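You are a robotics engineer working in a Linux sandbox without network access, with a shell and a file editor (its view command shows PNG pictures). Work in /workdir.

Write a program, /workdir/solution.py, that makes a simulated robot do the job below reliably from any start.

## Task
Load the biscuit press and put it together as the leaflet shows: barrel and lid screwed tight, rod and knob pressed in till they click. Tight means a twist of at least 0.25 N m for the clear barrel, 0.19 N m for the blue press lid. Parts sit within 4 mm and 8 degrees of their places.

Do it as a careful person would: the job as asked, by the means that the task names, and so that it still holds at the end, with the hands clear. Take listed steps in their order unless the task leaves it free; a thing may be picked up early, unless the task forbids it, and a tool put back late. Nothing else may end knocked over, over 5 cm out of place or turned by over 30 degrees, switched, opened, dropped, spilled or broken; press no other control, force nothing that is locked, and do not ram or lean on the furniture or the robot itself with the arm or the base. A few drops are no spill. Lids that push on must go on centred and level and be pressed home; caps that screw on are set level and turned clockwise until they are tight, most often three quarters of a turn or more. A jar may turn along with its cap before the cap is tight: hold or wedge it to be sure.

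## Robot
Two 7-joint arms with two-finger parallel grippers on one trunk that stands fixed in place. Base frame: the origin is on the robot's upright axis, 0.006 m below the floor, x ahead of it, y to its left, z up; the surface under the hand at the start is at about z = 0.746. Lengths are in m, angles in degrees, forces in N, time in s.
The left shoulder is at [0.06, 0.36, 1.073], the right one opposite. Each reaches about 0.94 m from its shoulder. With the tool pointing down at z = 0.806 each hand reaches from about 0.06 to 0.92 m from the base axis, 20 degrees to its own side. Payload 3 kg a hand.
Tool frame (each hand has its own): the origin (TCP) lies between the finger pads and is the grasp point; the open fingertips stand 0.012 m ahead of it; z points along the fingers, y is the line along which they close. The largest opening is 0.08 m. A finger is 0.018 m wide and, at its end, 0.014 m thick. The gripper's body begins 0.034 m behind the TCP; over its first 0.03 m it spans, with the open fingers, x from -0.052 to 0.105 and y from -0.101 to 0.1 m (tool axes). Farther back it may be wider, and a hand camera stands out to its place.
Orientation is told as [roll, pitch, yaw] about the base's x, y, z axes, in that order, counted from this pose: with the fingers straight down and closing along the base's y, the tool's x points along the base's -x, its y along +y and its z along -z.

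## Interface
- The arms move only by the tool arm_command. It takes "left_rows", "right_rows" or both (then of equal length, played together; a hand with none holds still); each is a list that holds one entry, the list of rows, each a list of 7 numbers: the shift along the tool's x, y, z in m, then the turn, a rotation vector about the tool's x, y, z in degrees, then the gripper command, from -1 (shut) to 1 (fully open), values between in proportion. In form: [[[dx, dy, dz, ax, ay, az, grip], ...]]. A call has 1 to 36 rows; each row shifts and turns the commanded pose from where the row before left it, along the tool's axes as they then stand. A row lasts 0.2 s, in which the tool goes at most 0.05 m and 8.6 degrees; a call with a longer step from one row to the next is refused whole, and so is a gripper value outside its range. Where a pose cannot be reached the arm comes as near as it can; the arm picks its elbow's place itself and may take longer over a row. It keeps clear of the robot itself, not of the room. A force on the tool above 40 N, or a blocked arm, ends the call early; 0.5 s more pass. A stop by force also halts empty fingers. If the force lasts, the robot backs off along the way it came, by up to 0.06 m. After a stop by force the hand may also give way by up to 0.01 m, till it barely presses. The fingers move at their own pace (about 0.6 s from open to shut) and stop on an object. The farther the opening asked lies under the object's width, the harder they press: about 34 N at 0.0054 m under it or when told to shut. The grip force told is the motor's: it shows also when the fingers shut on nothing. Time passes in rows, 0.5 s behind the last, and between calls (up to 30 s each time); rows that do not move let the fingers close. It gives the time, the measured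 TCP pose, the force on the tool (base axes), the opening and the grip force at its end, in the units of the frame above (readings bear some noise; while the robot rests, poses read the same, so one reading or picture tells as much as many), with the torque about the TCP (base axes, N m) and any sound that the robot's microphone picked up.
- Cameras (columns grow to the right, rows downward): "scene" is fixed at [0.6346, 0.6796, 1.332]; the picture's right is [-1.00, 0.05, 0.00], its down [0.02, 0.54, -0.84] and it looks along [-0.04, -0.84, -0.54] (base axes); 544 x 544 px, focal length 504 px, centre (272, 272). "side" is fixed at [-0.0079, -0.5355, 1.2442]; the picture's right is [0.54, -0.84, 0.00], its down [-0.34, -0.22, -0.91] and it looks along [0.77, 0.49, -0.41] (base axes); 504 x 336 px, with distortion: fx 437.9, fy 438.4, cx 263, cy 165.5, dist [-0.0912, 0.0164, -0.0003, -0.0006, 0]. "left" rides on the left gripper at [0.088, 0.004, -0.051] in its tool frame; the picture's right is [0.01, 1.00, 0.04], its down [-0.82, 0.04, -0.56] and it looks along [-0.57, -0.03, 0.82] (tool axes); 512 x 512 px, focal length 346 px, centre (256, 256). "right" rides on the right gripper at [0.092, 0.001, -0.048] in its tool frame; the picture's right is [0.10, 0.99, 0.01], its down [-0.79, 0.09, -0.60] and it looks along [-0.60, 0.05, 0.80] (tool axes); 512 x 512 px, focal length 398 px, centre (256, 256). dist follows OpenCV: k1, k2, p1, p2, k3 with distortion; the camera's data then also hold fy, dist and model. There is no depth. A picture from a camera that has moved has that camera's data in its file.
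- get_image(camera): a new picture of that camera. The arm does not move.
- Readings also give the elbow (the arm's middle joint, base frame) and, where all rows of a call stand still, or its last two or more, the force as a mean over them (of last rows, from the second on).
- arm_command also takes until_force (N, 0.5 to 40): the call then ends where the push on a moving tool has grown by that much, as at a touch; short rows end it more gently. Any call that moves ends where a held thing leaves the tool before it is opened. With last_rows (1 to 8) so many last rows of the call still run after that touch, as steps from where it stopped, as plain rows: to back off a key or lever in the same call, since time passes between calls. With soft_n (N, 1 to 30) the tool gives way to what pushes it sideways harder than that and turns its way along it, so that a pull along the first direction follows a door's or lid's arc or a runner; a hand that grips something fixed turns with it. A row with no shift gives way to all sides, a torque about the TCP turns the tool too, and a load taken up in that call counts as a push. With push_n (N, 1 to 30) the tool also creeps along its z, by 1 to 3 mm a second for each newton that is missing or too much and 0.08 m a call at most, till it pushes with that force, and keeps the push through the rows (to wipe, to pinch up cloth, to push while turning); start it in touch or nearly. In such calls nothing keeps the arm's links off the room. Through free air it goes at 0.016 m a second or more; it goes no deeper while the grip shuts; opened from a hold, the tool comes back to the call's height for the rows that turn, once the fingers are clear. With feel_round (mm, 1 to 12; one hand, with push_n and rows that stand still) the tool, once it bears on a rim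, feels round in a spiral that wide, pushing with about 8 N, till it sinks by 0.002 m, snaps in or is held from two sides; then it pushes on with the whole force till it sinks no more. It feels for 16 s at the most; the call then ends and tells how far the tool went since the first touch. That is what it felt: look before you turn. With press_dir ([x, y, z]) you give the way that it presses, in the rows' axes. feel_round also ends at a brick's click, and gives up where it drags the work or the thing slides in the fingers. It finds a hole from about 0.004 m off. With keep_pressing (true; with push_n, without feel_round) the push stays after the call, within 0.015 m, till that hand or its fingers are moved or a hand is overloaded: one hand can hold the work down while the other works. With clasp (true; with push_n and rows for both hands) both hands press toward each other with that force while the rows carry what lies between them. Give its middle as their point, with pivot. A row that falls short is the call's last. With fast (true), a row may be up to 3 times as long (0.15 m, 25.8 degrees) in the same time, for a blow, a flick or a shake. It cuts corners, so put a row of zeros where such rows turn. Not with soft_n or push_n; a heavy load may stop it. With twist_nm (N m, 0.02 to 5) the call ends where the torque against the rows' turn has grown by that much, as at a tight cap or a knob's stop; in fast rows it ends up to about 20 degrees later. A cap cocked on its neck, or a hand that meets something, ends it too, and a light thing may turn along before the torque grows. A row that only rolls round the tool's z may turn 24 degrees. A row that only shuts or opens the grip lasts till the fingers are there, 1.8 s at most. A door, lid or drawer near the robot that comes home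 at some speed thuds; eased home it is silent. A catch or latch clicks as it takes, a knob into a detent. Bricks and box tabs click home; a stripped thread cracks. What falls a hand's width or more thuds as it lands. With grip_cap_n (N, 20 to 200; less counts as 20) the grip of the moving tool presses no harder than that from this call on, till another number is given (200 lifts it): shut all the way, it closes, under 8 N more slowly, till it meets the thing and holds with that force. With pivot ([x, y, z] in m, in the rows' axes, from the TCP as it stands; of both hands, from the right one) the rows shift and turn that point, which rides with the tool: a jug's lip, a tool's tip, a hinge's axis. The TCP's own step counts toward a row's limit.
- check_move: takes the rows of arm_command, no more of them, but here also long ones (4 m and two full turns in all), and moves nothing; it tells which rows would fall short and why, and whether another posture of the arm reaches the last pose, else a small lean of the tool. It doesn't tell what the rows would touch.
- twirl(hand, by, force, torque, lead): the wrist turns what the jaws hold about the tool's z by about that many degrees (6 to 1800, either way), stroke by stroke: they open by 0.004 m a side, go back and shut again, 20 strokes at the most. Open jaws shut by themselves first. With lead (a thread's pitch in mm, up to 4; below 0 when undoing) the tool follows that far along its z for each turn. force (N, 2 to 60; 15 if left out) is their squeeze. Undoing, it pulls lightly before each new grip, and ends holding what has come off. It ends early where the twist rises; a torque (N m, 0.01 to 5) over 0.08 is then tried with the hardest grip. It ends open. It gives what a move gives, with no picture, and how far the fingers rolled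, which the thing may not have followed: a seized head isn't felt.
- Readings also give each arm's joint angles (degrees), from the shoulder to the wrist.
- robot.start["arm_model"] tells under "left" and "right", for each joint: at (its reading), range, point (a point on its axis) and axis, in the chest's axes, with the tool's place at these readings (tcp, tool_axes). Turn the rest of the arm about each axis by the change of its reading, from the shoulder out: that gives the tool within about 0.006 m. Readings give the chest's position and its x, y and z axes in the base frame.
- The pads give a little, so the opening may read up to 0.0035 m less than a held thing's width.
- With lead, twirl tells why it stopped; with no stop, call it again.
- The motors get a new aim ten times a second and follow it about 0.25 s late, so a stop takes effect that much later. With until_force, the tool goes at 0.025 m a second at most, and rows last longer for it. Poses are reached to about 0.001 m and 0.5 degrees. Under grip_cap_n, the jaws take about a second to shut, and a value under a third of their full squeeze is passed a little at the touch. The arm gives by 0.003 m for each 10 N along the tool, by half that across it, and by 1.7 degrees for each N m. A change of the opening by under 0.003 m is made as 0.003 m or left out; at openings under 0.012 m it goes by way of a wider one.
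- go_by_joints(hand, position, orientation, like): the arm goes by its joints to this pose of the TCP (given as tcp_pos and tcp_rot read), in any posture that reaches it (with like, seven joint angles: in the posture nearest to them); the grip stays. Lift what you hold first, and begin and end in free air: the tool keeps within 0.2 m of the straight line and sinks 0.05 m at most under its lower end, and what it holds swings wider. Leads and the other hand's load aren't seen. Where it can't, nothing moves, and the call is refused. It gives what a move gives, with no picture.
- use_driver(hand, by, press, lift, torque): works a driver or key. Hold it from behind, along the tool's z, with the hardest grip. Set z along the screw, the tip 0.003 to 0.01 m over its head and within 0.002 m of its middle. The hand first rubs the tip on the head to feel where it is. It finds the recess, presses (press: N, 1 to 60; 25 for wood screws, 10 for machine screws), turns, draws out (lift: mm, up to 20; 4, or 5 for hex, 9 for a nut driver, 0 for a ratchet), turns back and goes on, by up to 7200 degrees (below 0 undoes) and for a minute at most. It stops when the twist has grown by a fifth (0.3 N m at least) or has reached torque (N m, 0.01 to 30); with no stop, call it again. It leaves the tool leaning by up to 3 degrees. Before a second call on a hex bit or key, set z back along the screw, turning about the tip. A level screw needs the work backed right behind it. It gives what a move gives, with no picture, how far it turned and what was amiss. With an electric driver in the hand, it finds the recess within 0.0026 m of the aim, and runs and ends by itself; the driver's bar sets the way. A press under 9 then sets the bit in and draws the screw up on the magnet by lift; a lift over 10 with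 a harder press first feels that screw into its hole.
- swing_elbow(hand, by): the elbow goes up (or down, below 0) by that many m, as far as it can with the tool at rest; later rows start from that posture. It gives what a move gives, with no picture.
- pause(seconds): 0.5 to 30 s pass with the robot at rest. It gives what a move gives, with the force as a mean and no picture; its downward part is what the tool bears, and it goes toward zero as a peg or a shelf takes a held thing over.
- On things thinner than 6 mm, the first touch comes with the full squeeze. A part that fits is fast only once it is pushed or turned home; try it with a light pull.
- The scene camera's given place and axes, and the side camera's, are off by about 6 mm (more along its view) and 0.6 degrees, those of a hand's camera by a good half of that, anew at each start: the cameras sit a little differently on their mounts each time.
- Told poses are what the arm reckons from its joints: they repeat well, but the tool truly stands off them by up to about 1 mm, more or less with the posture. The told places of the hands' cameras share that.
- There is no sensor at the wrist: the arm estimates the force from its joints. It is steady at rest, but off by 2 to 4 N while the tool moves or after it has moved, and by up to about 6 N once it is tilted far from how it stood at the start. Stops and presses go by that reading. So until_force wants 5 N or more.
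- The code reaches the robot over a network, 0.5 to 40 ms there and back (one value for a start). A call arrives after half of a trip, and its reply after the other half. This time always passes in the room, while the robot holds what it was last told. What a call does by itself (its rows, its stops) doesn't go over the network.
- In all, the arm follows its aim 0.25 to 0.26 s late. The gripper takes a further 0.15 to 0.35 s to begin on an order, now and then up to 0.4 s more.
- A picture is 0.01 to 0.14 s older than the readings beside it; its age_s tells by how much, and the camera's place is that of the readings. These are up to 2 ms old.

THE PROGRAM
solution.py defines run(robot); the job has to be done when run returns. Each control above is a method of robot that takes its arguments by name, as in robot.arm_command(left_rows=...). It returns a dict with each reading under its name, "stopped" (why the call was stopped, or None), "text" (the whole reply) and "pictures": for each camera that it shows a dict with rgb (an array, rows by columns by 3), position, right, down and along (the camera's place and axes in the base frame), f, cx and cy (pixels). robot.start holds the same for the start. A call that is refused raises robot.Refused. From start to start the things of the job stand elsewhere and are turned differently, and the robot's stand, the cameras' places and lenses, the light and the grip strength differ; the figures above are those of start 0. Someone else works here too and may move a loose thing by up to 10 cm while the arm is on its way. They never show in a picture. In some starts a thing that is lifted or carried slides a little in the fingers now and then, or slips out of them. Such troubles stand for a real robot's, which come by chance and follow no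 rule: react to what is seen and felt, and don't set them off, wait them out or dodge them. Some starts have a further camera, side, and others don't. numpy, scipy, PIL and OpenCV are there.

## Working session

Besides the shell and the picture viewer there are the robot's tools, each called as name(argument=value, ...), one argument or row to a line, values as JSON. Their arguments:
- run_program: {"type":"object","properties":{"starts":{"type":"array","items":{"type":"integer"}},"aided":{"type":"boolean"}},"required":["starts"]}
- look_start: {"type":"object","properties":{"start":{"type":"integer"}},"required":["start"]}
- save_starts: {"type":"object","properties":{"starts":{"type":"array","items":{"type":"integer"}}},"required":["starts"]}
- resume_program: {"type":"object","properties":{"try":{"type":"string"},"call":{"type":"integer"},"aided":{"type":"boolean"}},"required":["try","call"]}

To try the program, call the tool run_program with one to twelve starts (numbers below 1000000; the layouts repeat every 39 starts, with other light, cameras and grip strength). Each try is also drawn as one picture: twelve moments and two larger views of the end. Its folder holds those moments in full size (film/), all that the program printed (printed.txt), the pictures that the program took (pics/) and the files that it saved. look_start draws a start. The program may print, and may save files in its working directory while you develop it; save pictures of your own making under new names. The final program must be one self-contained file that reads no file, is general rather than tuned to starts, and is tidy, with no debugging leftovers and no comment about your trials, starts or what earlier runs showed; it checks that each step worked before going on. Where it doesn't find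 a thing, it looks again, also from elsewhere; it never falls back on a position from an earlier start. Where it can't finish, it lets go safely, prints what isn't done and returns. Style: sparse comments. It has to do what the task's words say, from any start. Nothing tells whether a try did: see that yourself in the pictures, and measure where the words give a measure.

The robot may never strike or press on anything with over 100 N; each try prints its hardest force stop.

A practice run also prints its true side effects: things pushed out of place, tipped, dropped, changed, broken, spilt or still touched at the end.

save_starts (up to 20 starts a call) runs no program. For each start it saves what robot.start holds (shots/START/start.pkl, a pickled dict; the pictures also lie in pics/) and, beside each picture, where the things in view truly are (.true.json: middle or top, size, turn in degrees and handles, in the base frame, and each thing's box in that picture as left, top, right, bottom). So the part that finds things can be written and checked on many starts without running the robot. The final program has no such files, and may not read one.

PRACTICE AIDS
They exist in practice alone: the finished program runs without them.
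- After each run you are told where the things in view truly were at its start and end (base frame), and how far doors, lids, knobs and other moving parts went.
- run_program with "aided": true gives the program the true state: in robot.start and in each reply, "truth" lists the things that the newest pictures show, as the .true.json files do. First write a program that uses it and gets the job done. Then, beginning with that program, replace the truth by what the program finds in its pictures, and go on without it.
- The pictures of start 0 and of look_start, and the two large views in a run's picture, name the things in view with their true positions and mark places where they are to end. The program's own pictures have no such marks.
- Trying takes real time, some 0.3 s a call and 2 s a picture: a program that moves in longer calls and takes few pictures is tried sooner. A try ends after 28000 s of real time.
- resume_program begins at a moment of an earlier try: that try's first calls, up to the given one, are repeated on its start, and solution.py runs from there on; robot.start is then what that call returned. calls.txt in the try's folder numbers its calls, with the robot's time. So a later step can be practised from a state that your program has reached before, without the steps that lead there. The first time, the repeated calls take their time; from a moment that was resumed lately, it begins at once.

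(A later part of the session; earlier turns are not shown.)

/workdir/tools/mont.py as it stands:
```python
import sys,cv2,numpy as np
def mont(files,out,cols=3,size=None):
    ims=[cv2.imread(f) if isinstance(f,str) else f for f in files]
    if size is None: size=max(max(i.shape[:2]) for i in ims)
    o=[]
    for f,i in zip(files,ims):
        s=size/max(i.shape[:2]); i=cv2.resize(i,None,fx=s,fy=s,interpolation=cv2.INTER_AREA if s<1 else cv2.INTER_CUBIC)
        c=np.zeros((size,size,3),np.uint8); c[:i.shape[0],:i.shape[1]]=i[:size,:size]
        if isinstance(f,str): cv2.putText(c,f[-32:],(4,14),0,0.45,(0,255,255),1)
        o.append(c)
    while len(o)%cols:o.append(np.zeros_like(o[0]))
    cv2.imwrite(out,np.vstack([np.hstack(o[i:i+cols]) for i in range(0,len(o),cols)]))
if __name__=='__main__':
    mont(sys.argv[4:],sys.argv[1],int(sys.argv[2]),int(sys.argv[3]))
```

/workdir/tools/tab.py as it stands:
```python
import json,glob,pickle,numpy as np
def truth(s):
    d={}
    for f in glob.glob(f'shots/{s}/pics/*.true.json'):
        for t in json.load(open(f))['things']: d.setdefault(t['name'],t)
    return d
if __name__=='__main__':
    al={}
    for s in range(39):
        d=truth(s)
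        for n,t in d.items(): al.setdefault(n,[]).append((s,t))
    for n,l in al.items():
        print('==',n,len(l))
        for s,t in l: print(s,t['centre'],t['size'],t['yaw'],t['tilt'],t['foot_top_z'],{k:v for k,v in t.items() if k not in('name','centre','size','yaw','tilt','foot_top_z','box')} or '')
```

```bash
cd /workdir && cat > /tmp/a.py <<'E'
import sys; sys.path.insert(0,'tools')
from tab import *
for s in range(39):
    st=pickle.load(open(f'shots/{s}/start.pkl','rb'))
    P=st['pictures']
    print(s,st['left_tcp_pos'],st['left_tcp_rot'],st['right_tcp_pos'],st['right_tcp_rot'],st['chest position'][2], [ (c,P[c]['f'],P[c]['rgb'].shape[:2],'dist' in P[c]) for c in P])
E
python3 /tmp/a.py
```

```text
0 [0.4945, 0.2342, 1.0942] [0.0, 0.0, -0.1] [0.5845, -0.2216, 1.0565] [0.0, 0.0, 0.0] 1.0731 [('scene', 503.6, (544, 544), False), ('right', 398.2, (512, 512), False), ('left', 346.0, (512, 512), False), ('side', 437.9, (336, 504), True)]
1 [0.6819, 0.1056, 1.0774] [0.0, 0.0, 0.0] [0.5891, -0.3345, 1.0025] [0.0, 0.0, 0.0] 1.073 [('scene', 514.1, (544, 544), False), ('right', 371.8, (512, 512), False), ('left', 340.6, (512, 512), False), ('side', 433.6, (336, 504), True)]
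2 [0.6204, 0.0999, 1.0824] [0.0, 0.0, 0.0] [0.5996, -0.3138, 1.022] [0.0, 0.0, 0.0] 1.0731 [('scene', 523.0, (544, 544), False), ('right', 348.3, (512, 512), False), ('left', 351.7, (512, 512), False), ('side', 429.3, (336, 504), True)]
3 [0.6462, 0.1595, 1.0793] [0.0, -0.2, -0.5] [0.5056, -0.3341, 1.0618] [0.0, 0.0, 0.0] 1.0731 [('scene', 550.1, (544, 544), False), ('right', 374.6, (512, 512), False), ('left', 361.2, (512, 512), False), ('side', 425.0, (336, 504), True)]
4 [0.5926, 0.257, 1.0684] [0.0, 0.0, 0.0] [0.5566, -0.2273, 1.0384] [0.0, 0.1, 0.1] 1.073 [('scene', 747.3, (544, 544), False), ('right', 357.3, (512, 512), False), ('left', 405.7, (512, 512), False), ('side', 433.6, (336, 504), True)]
5 [0.6154, 0.2387, 0.9982] [0.0, 0.0, 0.0] [0.5829, -0.2149, 0.9856] [0.0, 0.0, 0.0] 1.0729 [('scene', 747.3, (544, 544), False), ('right', 346.1, (512, 512), False), ('left', 374.5, (512, 512), False), ('side', 437.9, (336, 504), True)]
6 [0.5706, 0.2804, 1.0993] [0.0, 0.0, -0.1] [0.5893, -0.1847, 1.0118] [0.0, 0.0, -0.1] 1.073 [('scene', 487.1, (544, 544), False), ('right', 360.8, (512, 512), False), ('left', 347.8, (512, 512), False), ('side', 437.9, (336, 504), True)]
7 [0.5735, 0.0385, 0.9946] [0.0, 0.0, 0.0] [0.5862, -0.3652, 1.0757] [0.0, 0.0, 0.0] 1.0731 [('scene', 498.8, (544, 544), False), ('right', 406.0, (512, 512), False), ('left', 412.1, (512, 512), False), ('side', 433.6, (336, 504), True)]
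8 [0.5426, 0.3269, 1.0279] [-0.1, -0.1, -0.1] [0.5942, -0.2775, 1.0273] [0.0, 0.0, 0.0] 1.0732 [('scene', 492.5, (544, 544), False), ('right', 340.8, (512, 512), False), ('left', 371.9, (512, 512), False), ('side', 406.1, (336, 504), True)]
9 [0.556, 0.2273, 1.0147] [0.0, -0.1, -0.2] [0.6088, -0.1737, 1.016] [0.0, 0.0, 0.0] 1.0729 [('scene', 648.0, (544, 544), False), ('right', 344.9, (512, 512), False), ('left', 356.3, (512, 512), False), ('side', 433.6, (336, 504), True)]
10 [0.6539, 0.2071, 0.9855] [0.0, 0.1, 0.0] [0.5522, -0.3584, 1.0663] [0.0, 0.0, 0.0] 1.073 [('scene', 579.4, (544, 544), False), ('right', 396.4, (512, 512), False), ('left', 413.5, (512, 512), False), ('side', 433.6, (336, 504), True)]
11 [0.4831, 0.3274, 1.033] [0.0, 0.0, 0.0] [0.615, -0.1222, 1.0305] [0.0, 0.0, 0.0] 1.0729 [('scene', 593.8, (544, 544), False), ('right', 349.1, (512, 512), False), ('left', 383.0, (512, 512), False), ('side', 433.6, (336, 504), True)]
12 [0.4606, 0.4833, 1.0494] [0.0, 0.1, 0.1] [0.3862, -0.3884, 1.0567] [0.0, -0.1, 0.0] 1.073 [('scene', 702.6, (544, 544), False), ('right', 346.5, (512, 512), False), ('left', 355.0, (512, 512), False), ('side', 433.6, (336, 504), True)]
13 [0.59, 0.3022, 1.0645] [0.0, 0.0, 0.0] [0.5434, -0.1073, 1.0496] [0.0, 0.0, 0.0] 1.073 [('scene', 568.8, (544, 544), False), ('right', 408.3, (512, 512), False), ('left', 333.6, (512, 512), False), ('side', 425.0, (336, 504), True)]
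14 [0.6445, 0.1875, 1.0138] [0.0, 0.0, 0.0] [0.4985, -0.304, 0.9887] [0.0, 0.0, 0.0] 1.073 [('scene', 747.3, (544, 544), False), ('right', 367.4, (512, 512), False), ('left', 342.8, (512, 512), False), ('side', 437.9, (336, 504), True)]
15 [0.5973, 0.0368, 1.0577] [0.0, 0.0, 0.0] [0.4662, -0.3595, 1.0237] [0.0, 0.0, 0.0] 1.0729 [('scene', 555.5, (544, 544), False), ('right', 394.0, (512, 512), False), ('left', 347.6, (512, 512), False), ('side', 416.6, (336, 504), True)]
16 [0.5405, 0.2676, 1.0463] [0.0, 0.0, -0.1] [0.634, -0.2051, 0.9936] [0.0, 0.0, -0.1] 1.0729 [('scene', 511.3, (544, 544), False), ('right', 409.2, (512, 512), False), ('left', 398.9, (512, 512), False), ('side', 433.6, (336, 504), True)]
17 [0.6232, 0.2285, 1.0708] [0.0, -0.1, -0.1] [0.54, -0.3121, 1.0788] [-0.1, -0.1, 0.2] 1.073 [('scene', 631.1, (544, 544), False), ('right', 399.9, (512, 512), False), ('left', 355.4, (512, 512), False), ('side', 413.8, (336, 504), True)]
18 [0.5742, 0.2024, 1.0821] [0.0, 0.0, 0.0] [0.5818, -0.2475, 1.0269] [0.0, 0.0, 0.0] 1.073 [('scene', 747.3, (544, 544), False), ('right', 340.8, (512, 512), False), ('left', 356.0, (512, 512), False), ('side', 437.9, (336, 504), True)]
19 [0.5412, 0.3458, 1.0579] [0.0, 0.0, 0.0] [0.6507, -0.197, 1.0044] [0.0, 0.0, 0.0] 1.0729 [('scene', 481.9, (544, 544), False), ('right', 355.0, (512, 512), False), ('left', 334.2, (512, 512), False), ('side', 412.5, (336, 504), True)]
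20 [0.5959, 0.2024, 1.0882] [0.0, 0.0, -0.1] [0.6482, -0.2588, 1.0876] [0.0, 0.0, -0.1] 1.073 [('scene', 618.6, (544, 544), False), ('right', 411.5, (512, 512), False), ('left', 343.9, (512, 512), False), ('side', 429.3, (336, 504), True)]
21 [0.4824, 0.0499, 1.0046] [0.0, 0.0, -0.1] [0.4289, -0.3486, 0.975] [0.0, 0.0, 0.1] 1.0731 [('scene', 601.7, (544, 544), False), ('right', 345.3, (512, 512), False), ('left', 359.7, (512, 512), False), ('side', 429.3, (336, 504), True)]
22 [0.6661, 0.1972, 1.0991] [0.0, 0.0, 0.0] [0.572, -0.3031, 1.0807] [0.0, 0.0, -0.1] 1.0729 [('scene', 540.2, (544, 544), False), ('right', 393.9, (512, 512), False), ('left', 393.1, (512, 512), False), ('side', 420.8, (336, 504), True)]
23 [0.4989, 0.4614, 1.0536] [0.0, 0.1, 0.0] [0.506, -0.0858, 1.0277] [0.0, 0.0, 0.0] 1.0729 [('scene', 575.1, (544, 544), False), ('right', 328.4, (512, 512), False), ('left', 342.9, (512, 512), False), ('side', 437.9, (336, 504), True)]
24 [0.5731, 0.3326, 1.018] [0.1, 0.0, 0.1] [0.4956, -0.2097, 1.0484] [0.0, 0.0, 0.0] 1.0728 [('scene', 585.9, (544, 544), False), ('right', 376.3, (512, 512), False), ('left', 341.4, (512, 512), False), ('side', 433.6, (336, 504), True)]
25 [0.4617, 0.4314, 0.9935] [0.0, 0.0, 0.0] [0.6138, 0.0236, 1.0904] [0.0, 0.0, 0.0] 1.0728 [('scene', 583.3, (544, 544), False), ('right', 385.5, (512, 512), False), ('left', 403.9, (512, 512), False), ('side', 433.6, (336, 504), True)]
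26 [0.5658, 0.2127, 1.0082] [0.0, 0.2, 0.1] [0.5174, -0.2465, 1.0513] [0.0, -0.1, 0.1] 1.073 [('scene', 747.3, (544, 544), False), ('right', 338.1, (512, 512), False), ('left', 348.9, (512, 512), False), ('side', 425.0, (336, 504), True)]
27 [0.5546, 0.304, 1.0145] [0.0, 0.0, 0.1] [0.5792, -0.2153, 1.021] [-0.1, 0.0, -0.1] 1.073 [('scene', 635.0, (544, 544), False), ('right', 364.9, (512, 512), False), ('left', 347.7, (512, 512), False), ('side', 442.3, (336, 504), True)]
28 [0.5336, 0.2502, 0.9886] [0.0, 0.0, 0.0] [0.5059, -0.2387, 0.993] [0.0, 0.0, 0.0] 1.0732 [('scene', 747.3, (544, 544), False), ('right', 375.7, (512, 512), False), ('left', 383.1, (512, 512), False), ('side', 437.9, (336, 504), True)]
29 [0.4676, 0.2406, 1.0454] [0.0, 0.0, 0.0] [0.51, -0.1719, 1.0713] [0.0, 0.0, 0.0] 1.0729 [('scene', 661.5, (544, 544), False), ('right', 380.7, (512, 512), False), ('left', 376.0, (512, 512), False), ('side', 437.9, (336, 504), True)]
30 [0.4235, 0.5705, 1.0663] [0.0, 0.0, 0.0] [0.5346, -0.4145, 1.0174] [0.0, 0.0, 0.0] 1.0732 [('scene', 747.3, (544, 544), False), ('right', 346.2, (512, 512), False), ('left', 355.6, (512, 512), False), ('side', 420.8, (336, 504), True)]
31 [0.4279, 0.3593, 1.0679] [0.0, 0.0, 0.2] [0.585, -0.1277, 1.0498] [0.0, -0.2, 0.1] 1.0731 [('scene', 589.7, (544, 544), False), ('right', 375.3, (512, 512), False), ('left', 373.1, (512, 512), False), ('side', 429.3, (336, 504), True)]
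32 [0.5284, 0.195, 1.0531] [0.1, 0.2, 0.0] [0.5408, -0.2324, 1.0678] [0.0, 0.0, 0.0] 1.0731 [('scene', 538.9, (544, 544), False), ('right', 359.2, (512, 512), False), ('left', 353.0, (512, 512), False), ('side', 382.1, (336, 504), True)]
33 [0.5831, 0.1523, 1.0711] [0.1, -0.1, -0.1] [0.5401, -0.3477, 1.0015] [0.0, -0.1, 0.1] 1.073 [('scene', 733.9, (544, 544), False), ('right', 348.8, (512, 512), False), ('left', 377.6, (512, 512), False), ('side', 429.3, (336, 504), True)]
34 [0.5265, 0.1295, 1.0045] [0.0, -0.1, 0.1] [0.4506, -0.2598, 1.0395] [0.0, 0.0, 0.0] 1.0731 [('scene', 555.1, (544, 544), False), ('right', 345.2, (512, 512), False), ('left', 350.5, (512, 512), False), ('side', 433.6, (336, 504), True)]
35 [0.5856, 0.2995, 1.0697] [0.0, 0.0, 0.0] [0.5717, -0.1538, 1.0781] [0.0, 0.0, 0.0] 1.073 [('scene', 625.6, (544, 544), False), ('right', 391.5, (512, 512), False), ('left', 353.5, (512, 512), False), ('side', 425.0, (336, 504), True)]
36 [0.6171, 0.2564, 1.0736] [0.0, 0.0, 0.0] [0.5178, -0.2229, 1.0754] [0.0, 0.0, 0.0] 1.0729 [('scene', 572.5, (544, 544), False), ('right', 373.4, (512, 512), False), ('left', 366.9, (512, 512), False), ('side', 442.3, (336, 504), True)]
37 [0.4811, 0.0634, 1.034] [0.0, 0.0, 0.0] [0.4479, -0.5038, 1.0682] [0.0, 0.0, 0.0] 1.073 [('scene', 521.4, (544, 544), False), ('right', 391.8, (512, 512), False), ('left', 338.5, (512, 512), False), ('side', 437.9, (336, 504), True)]
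38 [0.4531, 0.3823, 1.0441] [0.0, 0.0, 0.0] [0.4829, -0.0433, 0.9975] [0.0, 0.0, 0.0] 1.073 [('scene', 564.5, (544, 544), False), ('right', 395.1, (512, 512), False), ('left', 370.6, (512, 512), False), ('side', 429.3, (336, 504), True)]
```

```bash
cd /workdir && cat > /tmp/a.py <<'E'
import pickle,numpy as np
st=pickle.load(open('shots/0/start.pkl','rb'))
def ray(p,u,v):
    d=p['along']+p['right']*(u-p['cx'])/p['f']+p['down']*(v-p['cy'])/p['f']; return d
def hit(p,u,v,z):
    d=ray(p,u,v); return p['position']+d*(z-p['position'][2])/d[2]
p=st['pictures']['right']
print(hit(p,133,305,.748),hit(p,442,377,.748))
p=st['pictures']['scene']
a=hit(p,158,258,.748);b=hit(p,57,388,.748);print(a,b)
d=ray(p,72,131); n=(b-a); t=(a-p['position'])@n/(d@n); print(p['position']+t*d)
E
python3 /tmp/a.py
mkdir -p dev; cat > dev/base0.py <<'E'
import numpy as np, cv2, pickle
from scipy.spatial.transform import Rotation as Rot
R0=np.diag([-1.,1,-1])
def rpy(r): return Rot.from_euler('xyz',r,degrees=True).as_matrix()@R0
class Bot:
    def __init__(s,robot):
        s.r=robot; s.last=robot.start; s.grip={h:s.last[h+'_gripper_width']/0.04-1 for h in('left','right')}
    def pose(s,h): return np.array(s.last[h+'_tcp_pos']),rpy(s.last[h+'_tcp_rot'])
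    def rows(s,h,p,R,step=0.045,turn=8):
        p0,Rc=s.pose(h); p=np.array(p)
        rv=Rot.from_matrix(Rc.T@R).as_rotvec(degrees=True)
        n=max(1,int(np.ceil(max(np.linalg.norm(p-p0)/step,np.linalg.norm(rv)/turn))))
        out=[]
        for i in range(n):
            out.append([*(Rc.T@(p-p0)/n),*(rv/n),s.grip[h]]); Rc=Rc@Rot.from_rotvec(rv/n,degrees=True).as_matrix()
        return [[float(x) for x in r] for r in out]
    def cmd(s,h,rows,**k):
        for i in range(0,len(rows),36):
            s.last=s.r.arm_command(**{h+'_rows':[rows[i:i+36]]},**k)
            if s.last['stopped']: print('stopped',s.last['stopped']); break
        return s.last
    def move(s,h,p,R,step=0.045,**k):
        s.cmd(h,s.rows(h,p,R,step),**k)
        q,Q=s.pose(h); print(h,'err',((q-p)*1000).round(1),Rot.from_matrix(Q@R.T).as_rotvec(degrees=True).round(2))
        return s.last
E
cat dev/base0.py > solution.py; cat >> solution.py <<'E'
def run(robot):
    b=Bot(robot)
    pic=robot.start['pictures']['right']; p,R=b.pose('right')
    cp=R.T@(pic['position']-p); ca=R.T@pic['along']
    def look(t,dist,o):
        R=rpy(o); b.move('right',np.array(t)-R@(cp+ca*dist),R)
        print(b.last.keys(), list(b.last.get('pictures',{}).keys()), b.last['text'])
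        r=robot.get_image(camera='right'); print(r.keys(), r['text'])
    look([0.97,-0.15,0.93],0.40,[0,-22,-12])
    look([1.0,-0.06,0.97],0.24,[0,-22,-12])
    look([0.96,-0.25,0.97],0.24,[0,-22,-12])
    look([0.92,-0.24,0.86],0.24,[0,-15,-12])
    look([0.96,-0.05,0.86],0.24,[0,-15,-12])
E
```

```text
[ 0.85272303 -0.34257556  0.748     ] [0.94857659 0.08995416 0.748     ]
[ 0.84490975 -0.29304739  0.748     ] [0.94699744 0.09724945 0.748     ]
[ 0.98605799 -0.32996672  1.02457632]
```

```bash
cd /workdir && cat dev/base0.py > solution.py; cat >> solution.py <<'E'
def run(robot):
    b=Bot(robot)
    pic=robot.start['pictures']['right']; p,R=b.pose('right')
    cp=R.T@(pic['position']-p); ca=R.T@pic['along']
    def look(t,dist,o):
        R=rpy(o); b.move('right',np.array(t)-R@(cp+ca*dist),R)
        r=robot.get_image(camera='right'); 
        return r
    r=look([0.96,-0.13,0.87],0.42,[0,-22,-13])
    print(b.last.keys(), list(b.last.get('pictures',{}).keys()), b.last['text']);print(r.keys(), r['text'])
    c=np.array([0.965,-0.135,0.885]); u=np.array([.225,.974,0]); v=np.array([.44,-.1,.89])
    for a,bb in[(.1,.03),(-.1,.03),(-.13,-.05),(0,-.05),(.13,-.05)]:
        look(c+a*u+bb*v,0.19,[0,-22,-13])
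    b.move('right',[.7,-.15,.95],rpy([0,0,0]))
    T={t['name']:t for t in robot.start['truth']} if isinstance(robot.start['truth'],list) else robot.start['truth']
    print(robot.start['truth'])
    for t in([0.837,-0.073,0.772],[0.715,-0.112,.773],[.785,.021,.79],[.694,-.328,.763],[.576,-.241,.765],[.602,-.104,.775]):
        look(t,0.17,[0,20,0])
    b.move('right',[.7,-.05,.97],rpy([0,20,0]))
    look([.669,.089,.79],.24,[0,20,0])
    look([.809,.103,.78],.22,[0,20,0])
E
```

```text
(no output)
```

run_program(
  starts=[0],
  aided=true,
)

```text
start 0: the program ran to its end; ended at 23 s after 30 calls; force stops 0; side effects: none; picture: runs/003_start0/film.png
truly, at the start (base frame, m): press foot middle [0.837, -0.073, 0.759], turned 126.0 degrees; star disc middle [0.672, 0.126, 0.78], turned -92.0 degrees; chilled dough log middle [0.625, 0.199, 0.788], turned 14.0 degrees; white piston middle [0.602, -0.104, 0.761], turned -39.0 degrees; red dosing collar middle [0.576, -0.241, 0.756], turned 161.0 degrees; black cross handle middle [0.694, -0.328, 0.755], turned 127.0 degrees; clear barrel middle [0.809, 0.103, 0.771], turned -104.0 degrees; piston rod middle [0.67, 0.048, 0.798], turned 32.0 degrees; blue press lid middle [0.715, -0.112, 0.76], turned -169.0 degrees; blue end knob middle [0.785, 0.021, 0.756], turned -138.0 degrees; parts holder middle [0.669, 0.089, 0.762], turned -89.0 degrees; biscuit chimney middle [0.725, 0.382, 0.765], turned -118.0 degrees
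truly, at the end (base frame, m): press foot middle [0.837, -0.073, 0.759], turned 126.0 degrees; star disc middle [0.672, 0.126, 0.78], turned -92.0 degrees; chilled dough log middle [0.625, 0.199, 0.788], turned 14.0 degrees; white piston middle [0.602, -0.104, 0.761], turned -39.0 degrees; red dosing collar middle [0.576, -0.241, 0.756], turned 161.0 degrees; black cross handle middle [0.694, -0.328, 0.755], turned 127.0 degrees; clear barrel middle [0.809, 0.103, 0.771], turned -104.0 degrees; piston rod middle [0.67, 0.048, 0.798], turned 32.0 degrees; blue press lid middle [0.715, -0.112, 0.76], turned -169.0 degrees; blue end knob middle [0.785, 0.021, 0.756], turned -138.0 degrees; parts holder middle [0.669, 0.089, 0.762], turned -89.0 degrees; biscuit fence middle [0.84, 0.236, 0.77], turned -88.0 degrees; red lollipop middle [0.899, 0.219, 0.785], turned -88.0 degrees; biscuit rack middle [0.868, 0.285, 0.755], turned -88.0 degrees; biscuit tree middle [0.896, 0.288, 0.786], turned -88.0 degrees; biscuit fence middle [0.837, 0.332, 0.77], turned -88.0 degrees
taken', 'truth', 'pictures']) taken
right err [-79.  -20.1  25.1] [ 0.07 -0.12  0.04]
right err [0.2 1.1 0.8] [ 0.25 -0.16  0.21]
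right err [-0.2 -1.1 -0.6] [-0.5  -0.09 -0.49]
right err [-1.5 -0.1  0.4] [-0.05  0.22  0.26]
right err [-24.3 -98.2   0.4] [0.13 0.17 0.34]
right err [-0.7  0.8  0. ] [-0.1 -0.3 -0.2]
[{'name': 'press foot', 'centre': [0.837, -0.073, 0.759], 'size': [0.059, 0.059, 0.026], 'yaw': 126.0, 'tilt': 0, 'foot_top_z': [0.746, 0.772]}, {'name': 'star disc', 'centre': [0.672, 0.126, 0.78], 'size': [0.049, 0.049, 0.003], 'yaw': -92.0, 'tilt': 0, 'foot_top_z': [0.778, 0.781]}, {'name': 'chilled dough log', 'centre': [0.625, 0.199, 0.788], 'size': [0.04, 0.04, 0.082], 'yaw': 14.0, 'tilt': 0, 'foot_top_z': [0.746, 0.829]}, {'name': 'white piston', 'centre': [0.602, -0.104, 0.761], 'size': [0.041, 0.041, 0.029], 'yaw': -39.0, 'tilt': 0, 'foot_top_z': [0.746, 0.775]}, {'name': 'red dosing collar', 'centre': [0.576, -0.241, 0.756], 'size': [0.025, 0.025, 0.018], 'yaw': 161.0, 'tilt': 0, 'foot_top_z': [0.746, 0.765]}, {'name': 'black cross handle', 'centre': [0.694, -0.328, 0.755], 'size': [0.086, 0.023, 0.016], 'yaw': 127.0, 'tilt': 0, 'foot_top_z': [0.746, 0.763]}, {'name': 'clear barrel', 'centre': [0.809, 0.103, 0.771], 'size': [0.049, 0.049, 0.103], 'yaw': -104.0, 'tilt': 90, 'foot_top_z': [0.746, 0.796]}, {'name': 'piston rod', 'centre': [0.67, 0.048, 0.798], 'size': [0.012, 0.012, 0.094], 'yaw': 32.0, 'tilt': 0, 'foot_top_z': [0.751, 0.845]}, {'name': 'blue press lid', 'centre': [0.715, -0.112, 0.76], 'size': [0.059, 0.059, 0.027], 'yaw': -169.0, 'tilt': 0, 'foot_top_z': [0.746, 0.773]}, {'name': 'blue end knob', 'centre': [0.785, 0.021, 0.756], 'size': [0.025, 0.025, 0.019], 'yaw': -138.0, 'tilt': 0, 'foot_top_z': [0.746, 0.766]}, {'name': 'parts holder', 'centre': [0.669, 0.089, 0.762], 'size': [0.144, 0.072, 0.032], 'yaw': -89.0, 'tilt': 0, 'foot_top_z': [0.746, 0.778]}, {'name':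 'biscuit chimney', 'centre': [0.725, 0.382, 0.765], 'size': [0.034, 0.023, 0.036], 'yaw': -118.0, 'tilt': 0, 'foot_top_z': [0.746, 0.783]}]
right err [-72.7 -29.6  40.6] [ 0.  -9.1  0. ]
right err [-0.1 -0.1  1.1] [ 0.38  0.   -0.14]
right err [ -58.  -109.8  -14.1] [ 0.28  0.   -0.  ]
right err [-0.4  0.2  1.4] [0.  0.1 0. ]
right err [-0.5 -0.3 -0.7] [-0.38 -0.1  -0.16]
right err [0.4 0.3 0.8] [-0.   0.1  0.3]
right err [-1.3 -0.6  0.4] [ 0.09 -0.1  -0.13]
right err [  6.8 -31.5   5.8] [ 0.09 -0.   -0.13]
right err [-139.   -46.7   35.1] [ 0.09 -0.   -0.13]
```

```bash
cd /workdir && ls runs/003_start0 runs/003_start0/pics; cut -c1-600 runs/003_start0/printed.txt | head -60; cat runs/003_start0/calls.txt | cut -c1-250
```

```text
runs/003_start0:
calls.txt
film
film.png
pics
printed.txt
solution.py

runs/003_start0/pics:
000_left.json
000_left.png
000_right.json
000_right.png
000_scene.json
000_scene.png
000_side.json
000_side.png
002_right.json
002_right.png
004_right.json
004_right.png
007_right.json
007_right.png
009_right.json
009_right.png
011_right.json
011_right.png
013_right.json
013_right.png
017_right.json
017_right.png
019_right.json
019_right.png
021_right.json
021_right.png
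024_right.json
024_right.png
026_right.json
026_right.png
028_right.json
028_right.png
032_right.json
032_right.png
034_right.json
034_right.png
right err [-0.4 -0.3  0.6] [ 0.14  0.17 -0.06]
dict_keys(['stopped', 'text', 't', 'left_tcp_pos', 'left_tcp_rot', 'left_force', 'left_torque', 'left_gripper_width', 'left_finger_force', 'left_joint angles', 'left_elbow', 'right_tcp_pos', 'right_tcp_rot', 'right_force', 'right_torque', 'right_gripper_width', 'right_finger_force', 'right_joint angles', 'right_elbow', "right joints allow a turn about the tool's z of", 'chest position', 'chest axes', 'truth', 'pictures']) [] t: 1.4
left_tcp_pos: [0.4943, 0.2339, 1.0944]
left_tcp_rot: [0.0, 0.0, -0.1]
left_force: [0.0, -1.2, -0.9]
left_torque: [0.08, 0.03, 0.0]
left_gripper_width: 0.08
left_finger_force: 0.1
left_joint angles: [6.2, -17.7, 9.3, 134.0, 3.1, 63.5, 13.5]
left_elbow: [0.04, 0.3491, 1.3989]
right_tcp_pos: [0.7051, -0.0941, 1.0774]
right_tcp_rot: [0.1, -21.8, -13.1]
right_force: [-0.3, -1.1, -0.3]
right_torque: [0.14, -0.03, 0.0]
right_gripper_width: 0.08
right_finger_force: 0.0
right_joint angles: [19.9, 17.7, 5.4, 99.4, -20.4, 47.2, 49.7]
right_elbow: [0.221, -0.2928, 1.3489]
right joints allow a turn about the tool's z of: [70.0, -270.0]
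chest position: [-0.0001, -0.0004, 1.0731]
chest axes: [[1.0, 0.0, 0.0001], [0.0, 1.0, 0.0002], [-0.0001, -0.0002, 1.0]]
dict_keys(['stopped', 'text', 'taken', 'truth', 'pictures']) taken
right err [-79.  -20.1  25.1] [ 0.07 -0.12  0.04]
right err [0.2 1.1 0.8] [ 0.25 -0.16  0.21]
right err [-0.2 -1.1 -0.6] [-0.5  -0.09 -0.49]
right err [-1.5 -0.1  0.4] [-0.05  0.22  0.26]
right err [-24.3 -98.2   0.4] [0.13 0.17 0.34]
right err [-0.7  0.8  0. ] [-0.1 -0.3 -0.2]
[{'name': 'press foot', 'centre': [0.837, -0.073, 0.759], 'size': [0.059, 0.059, 0.026], 'yaw': 126.0, 'tilt': 0, 'foot_top_z': [0.746, 0.772]}, {'name': 'star disc', 'centre': [0.672, 0.126, 0.78], 'size': [0.049, 0.049, 0.003], 'yaw': -92.0, 'tilt': 0, 'foot_top_z': [0.778, 0.781]}, {'name': 'chilled dough log', 'centre': [0.625, 0.199, 0.788], 'size': [0.04, 0.04, 0.082], 'yaw': 14.0, 'tilt': 0, 'foot_top_z': [0.746, 0.829]}, {'name': 'white piston', 'centre': [0.602, -0.104, 0.761], 'size': [0.041, 0.041, 0.029], 'yaw': -39.0, 'tilt': 0, 'foot_top_z': [0.746, 0.775]}, {'name': 'red dosing 
right err [-72.7 -29.6  40.6] [ 0.  -9.1  0. ]
right err [-0.1 -0.1  1.1] [ 0.38  0.   -0.14]
right err [ -58.  -109.8  -14.1] [ 0.28  0.   -0.  ]
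right err [-0.4  0.2  1.4] [0.  0.1 0. ]
right err [-0.5 -0.3 -0.7] [-0.38 -0.1  -0.16]
right err [0.4 0.3 0.8] [-0.   0.1  0.3]
right err [-1.3 -0.6  0.4] [ 0.09 -0.1  -0.13]
right err [  6.8 -31.5   5.8] [ 0.09 -0.   -0.13]
right err [-139.   -46.7   35.1] [ 0.09 -0.   -0.13]
1 1.4 s arm_command
2 1.4 s get_image
3 3.6 s arm_command
4 3.7 s get_image
5 5.1 s arm_command
6 5.1 s get_image
7 6.2 s arm_command
8 6.3 s get_image
9 7.4 s arm_command
10 7.5 s get_image
11 8.5 s arm_command
12 8.5 s get_image
13 10.5 s arm_command
14 12.2 s arm_command
15 12.2 s get_image
16 13.2 s arm_command
17 13.2 s get_image
18 14.3 s arm_command
19 14.3 s get_image
20 16.3 s arm_command
21 16.4 s get_image
22 17.7 s arm_command
23 17.8 s get_image
24 19.1 s arm_command
25 19.1 s get_image
26 20.5 s arm_command
27 22.0 s arm_command
28 22.0 s get_image
29 22.8 s arm_command
30 22.8 s get_image
```

View /workdir/runs/003_start0/film.png

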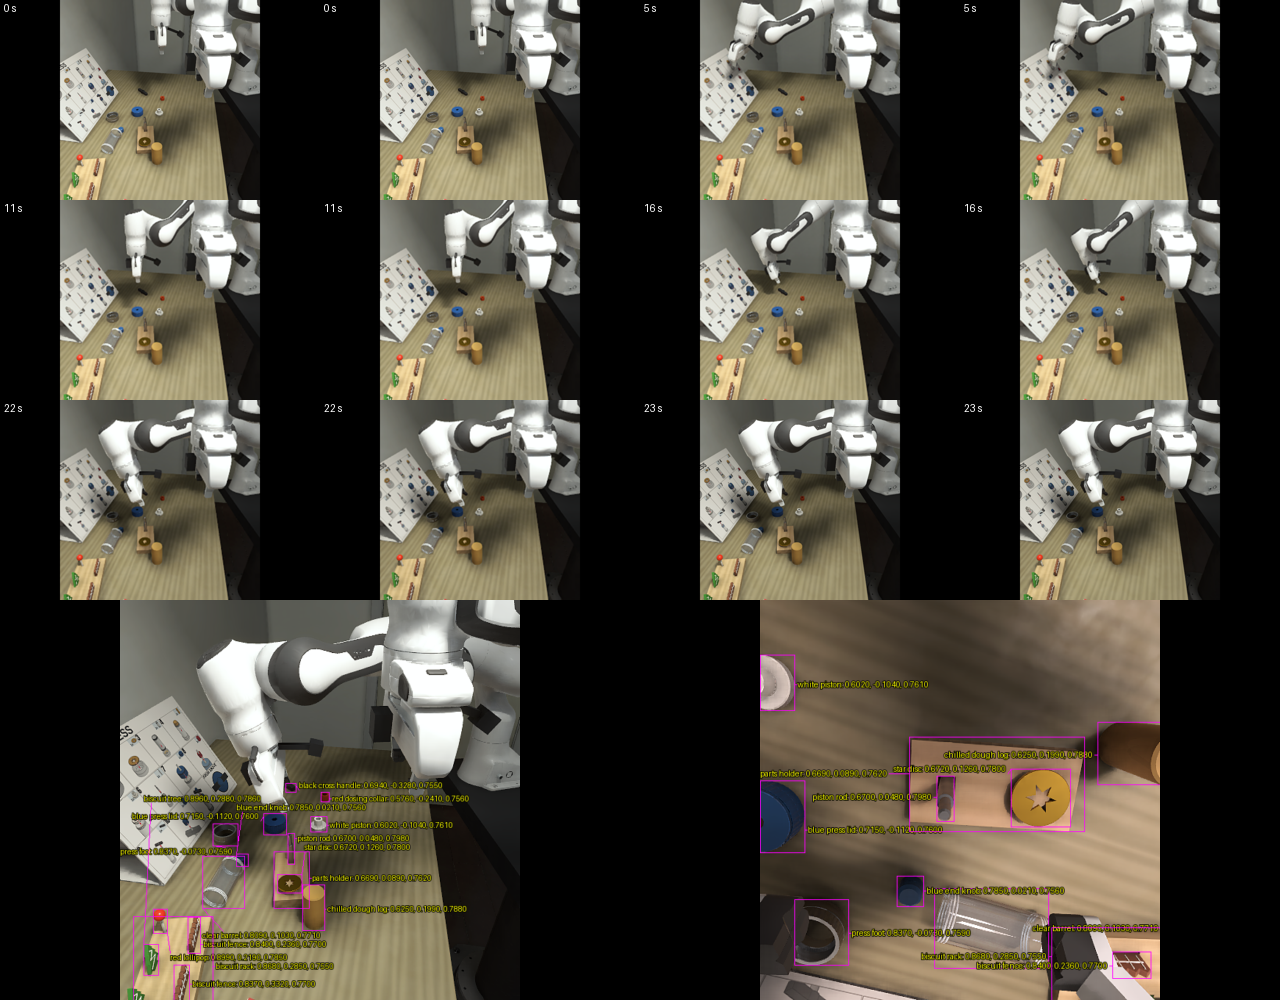

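```bash
cd /workdir && python3 -c "
import cv2,sys
sys.path.insert(0,'tools')
from mont import *
d='runs/003_start0/pics/'
ims=[cv2.imread(d+n+'_right.png')[::-1,::-1].copy() for n in ('002','004','007','009','011','013')]
mont(ims[:1],'/tmp/m0.png',1,1400)
mont([ims[i] for i in (1,2,3,4)],'/tmp/m.png',2,950)
mont([d+n+'_right.png' for n in ('017','019','021','024','026','028','032','034')],'/tmp/m2.png',4,500)
"
```

```text
(no output)
```

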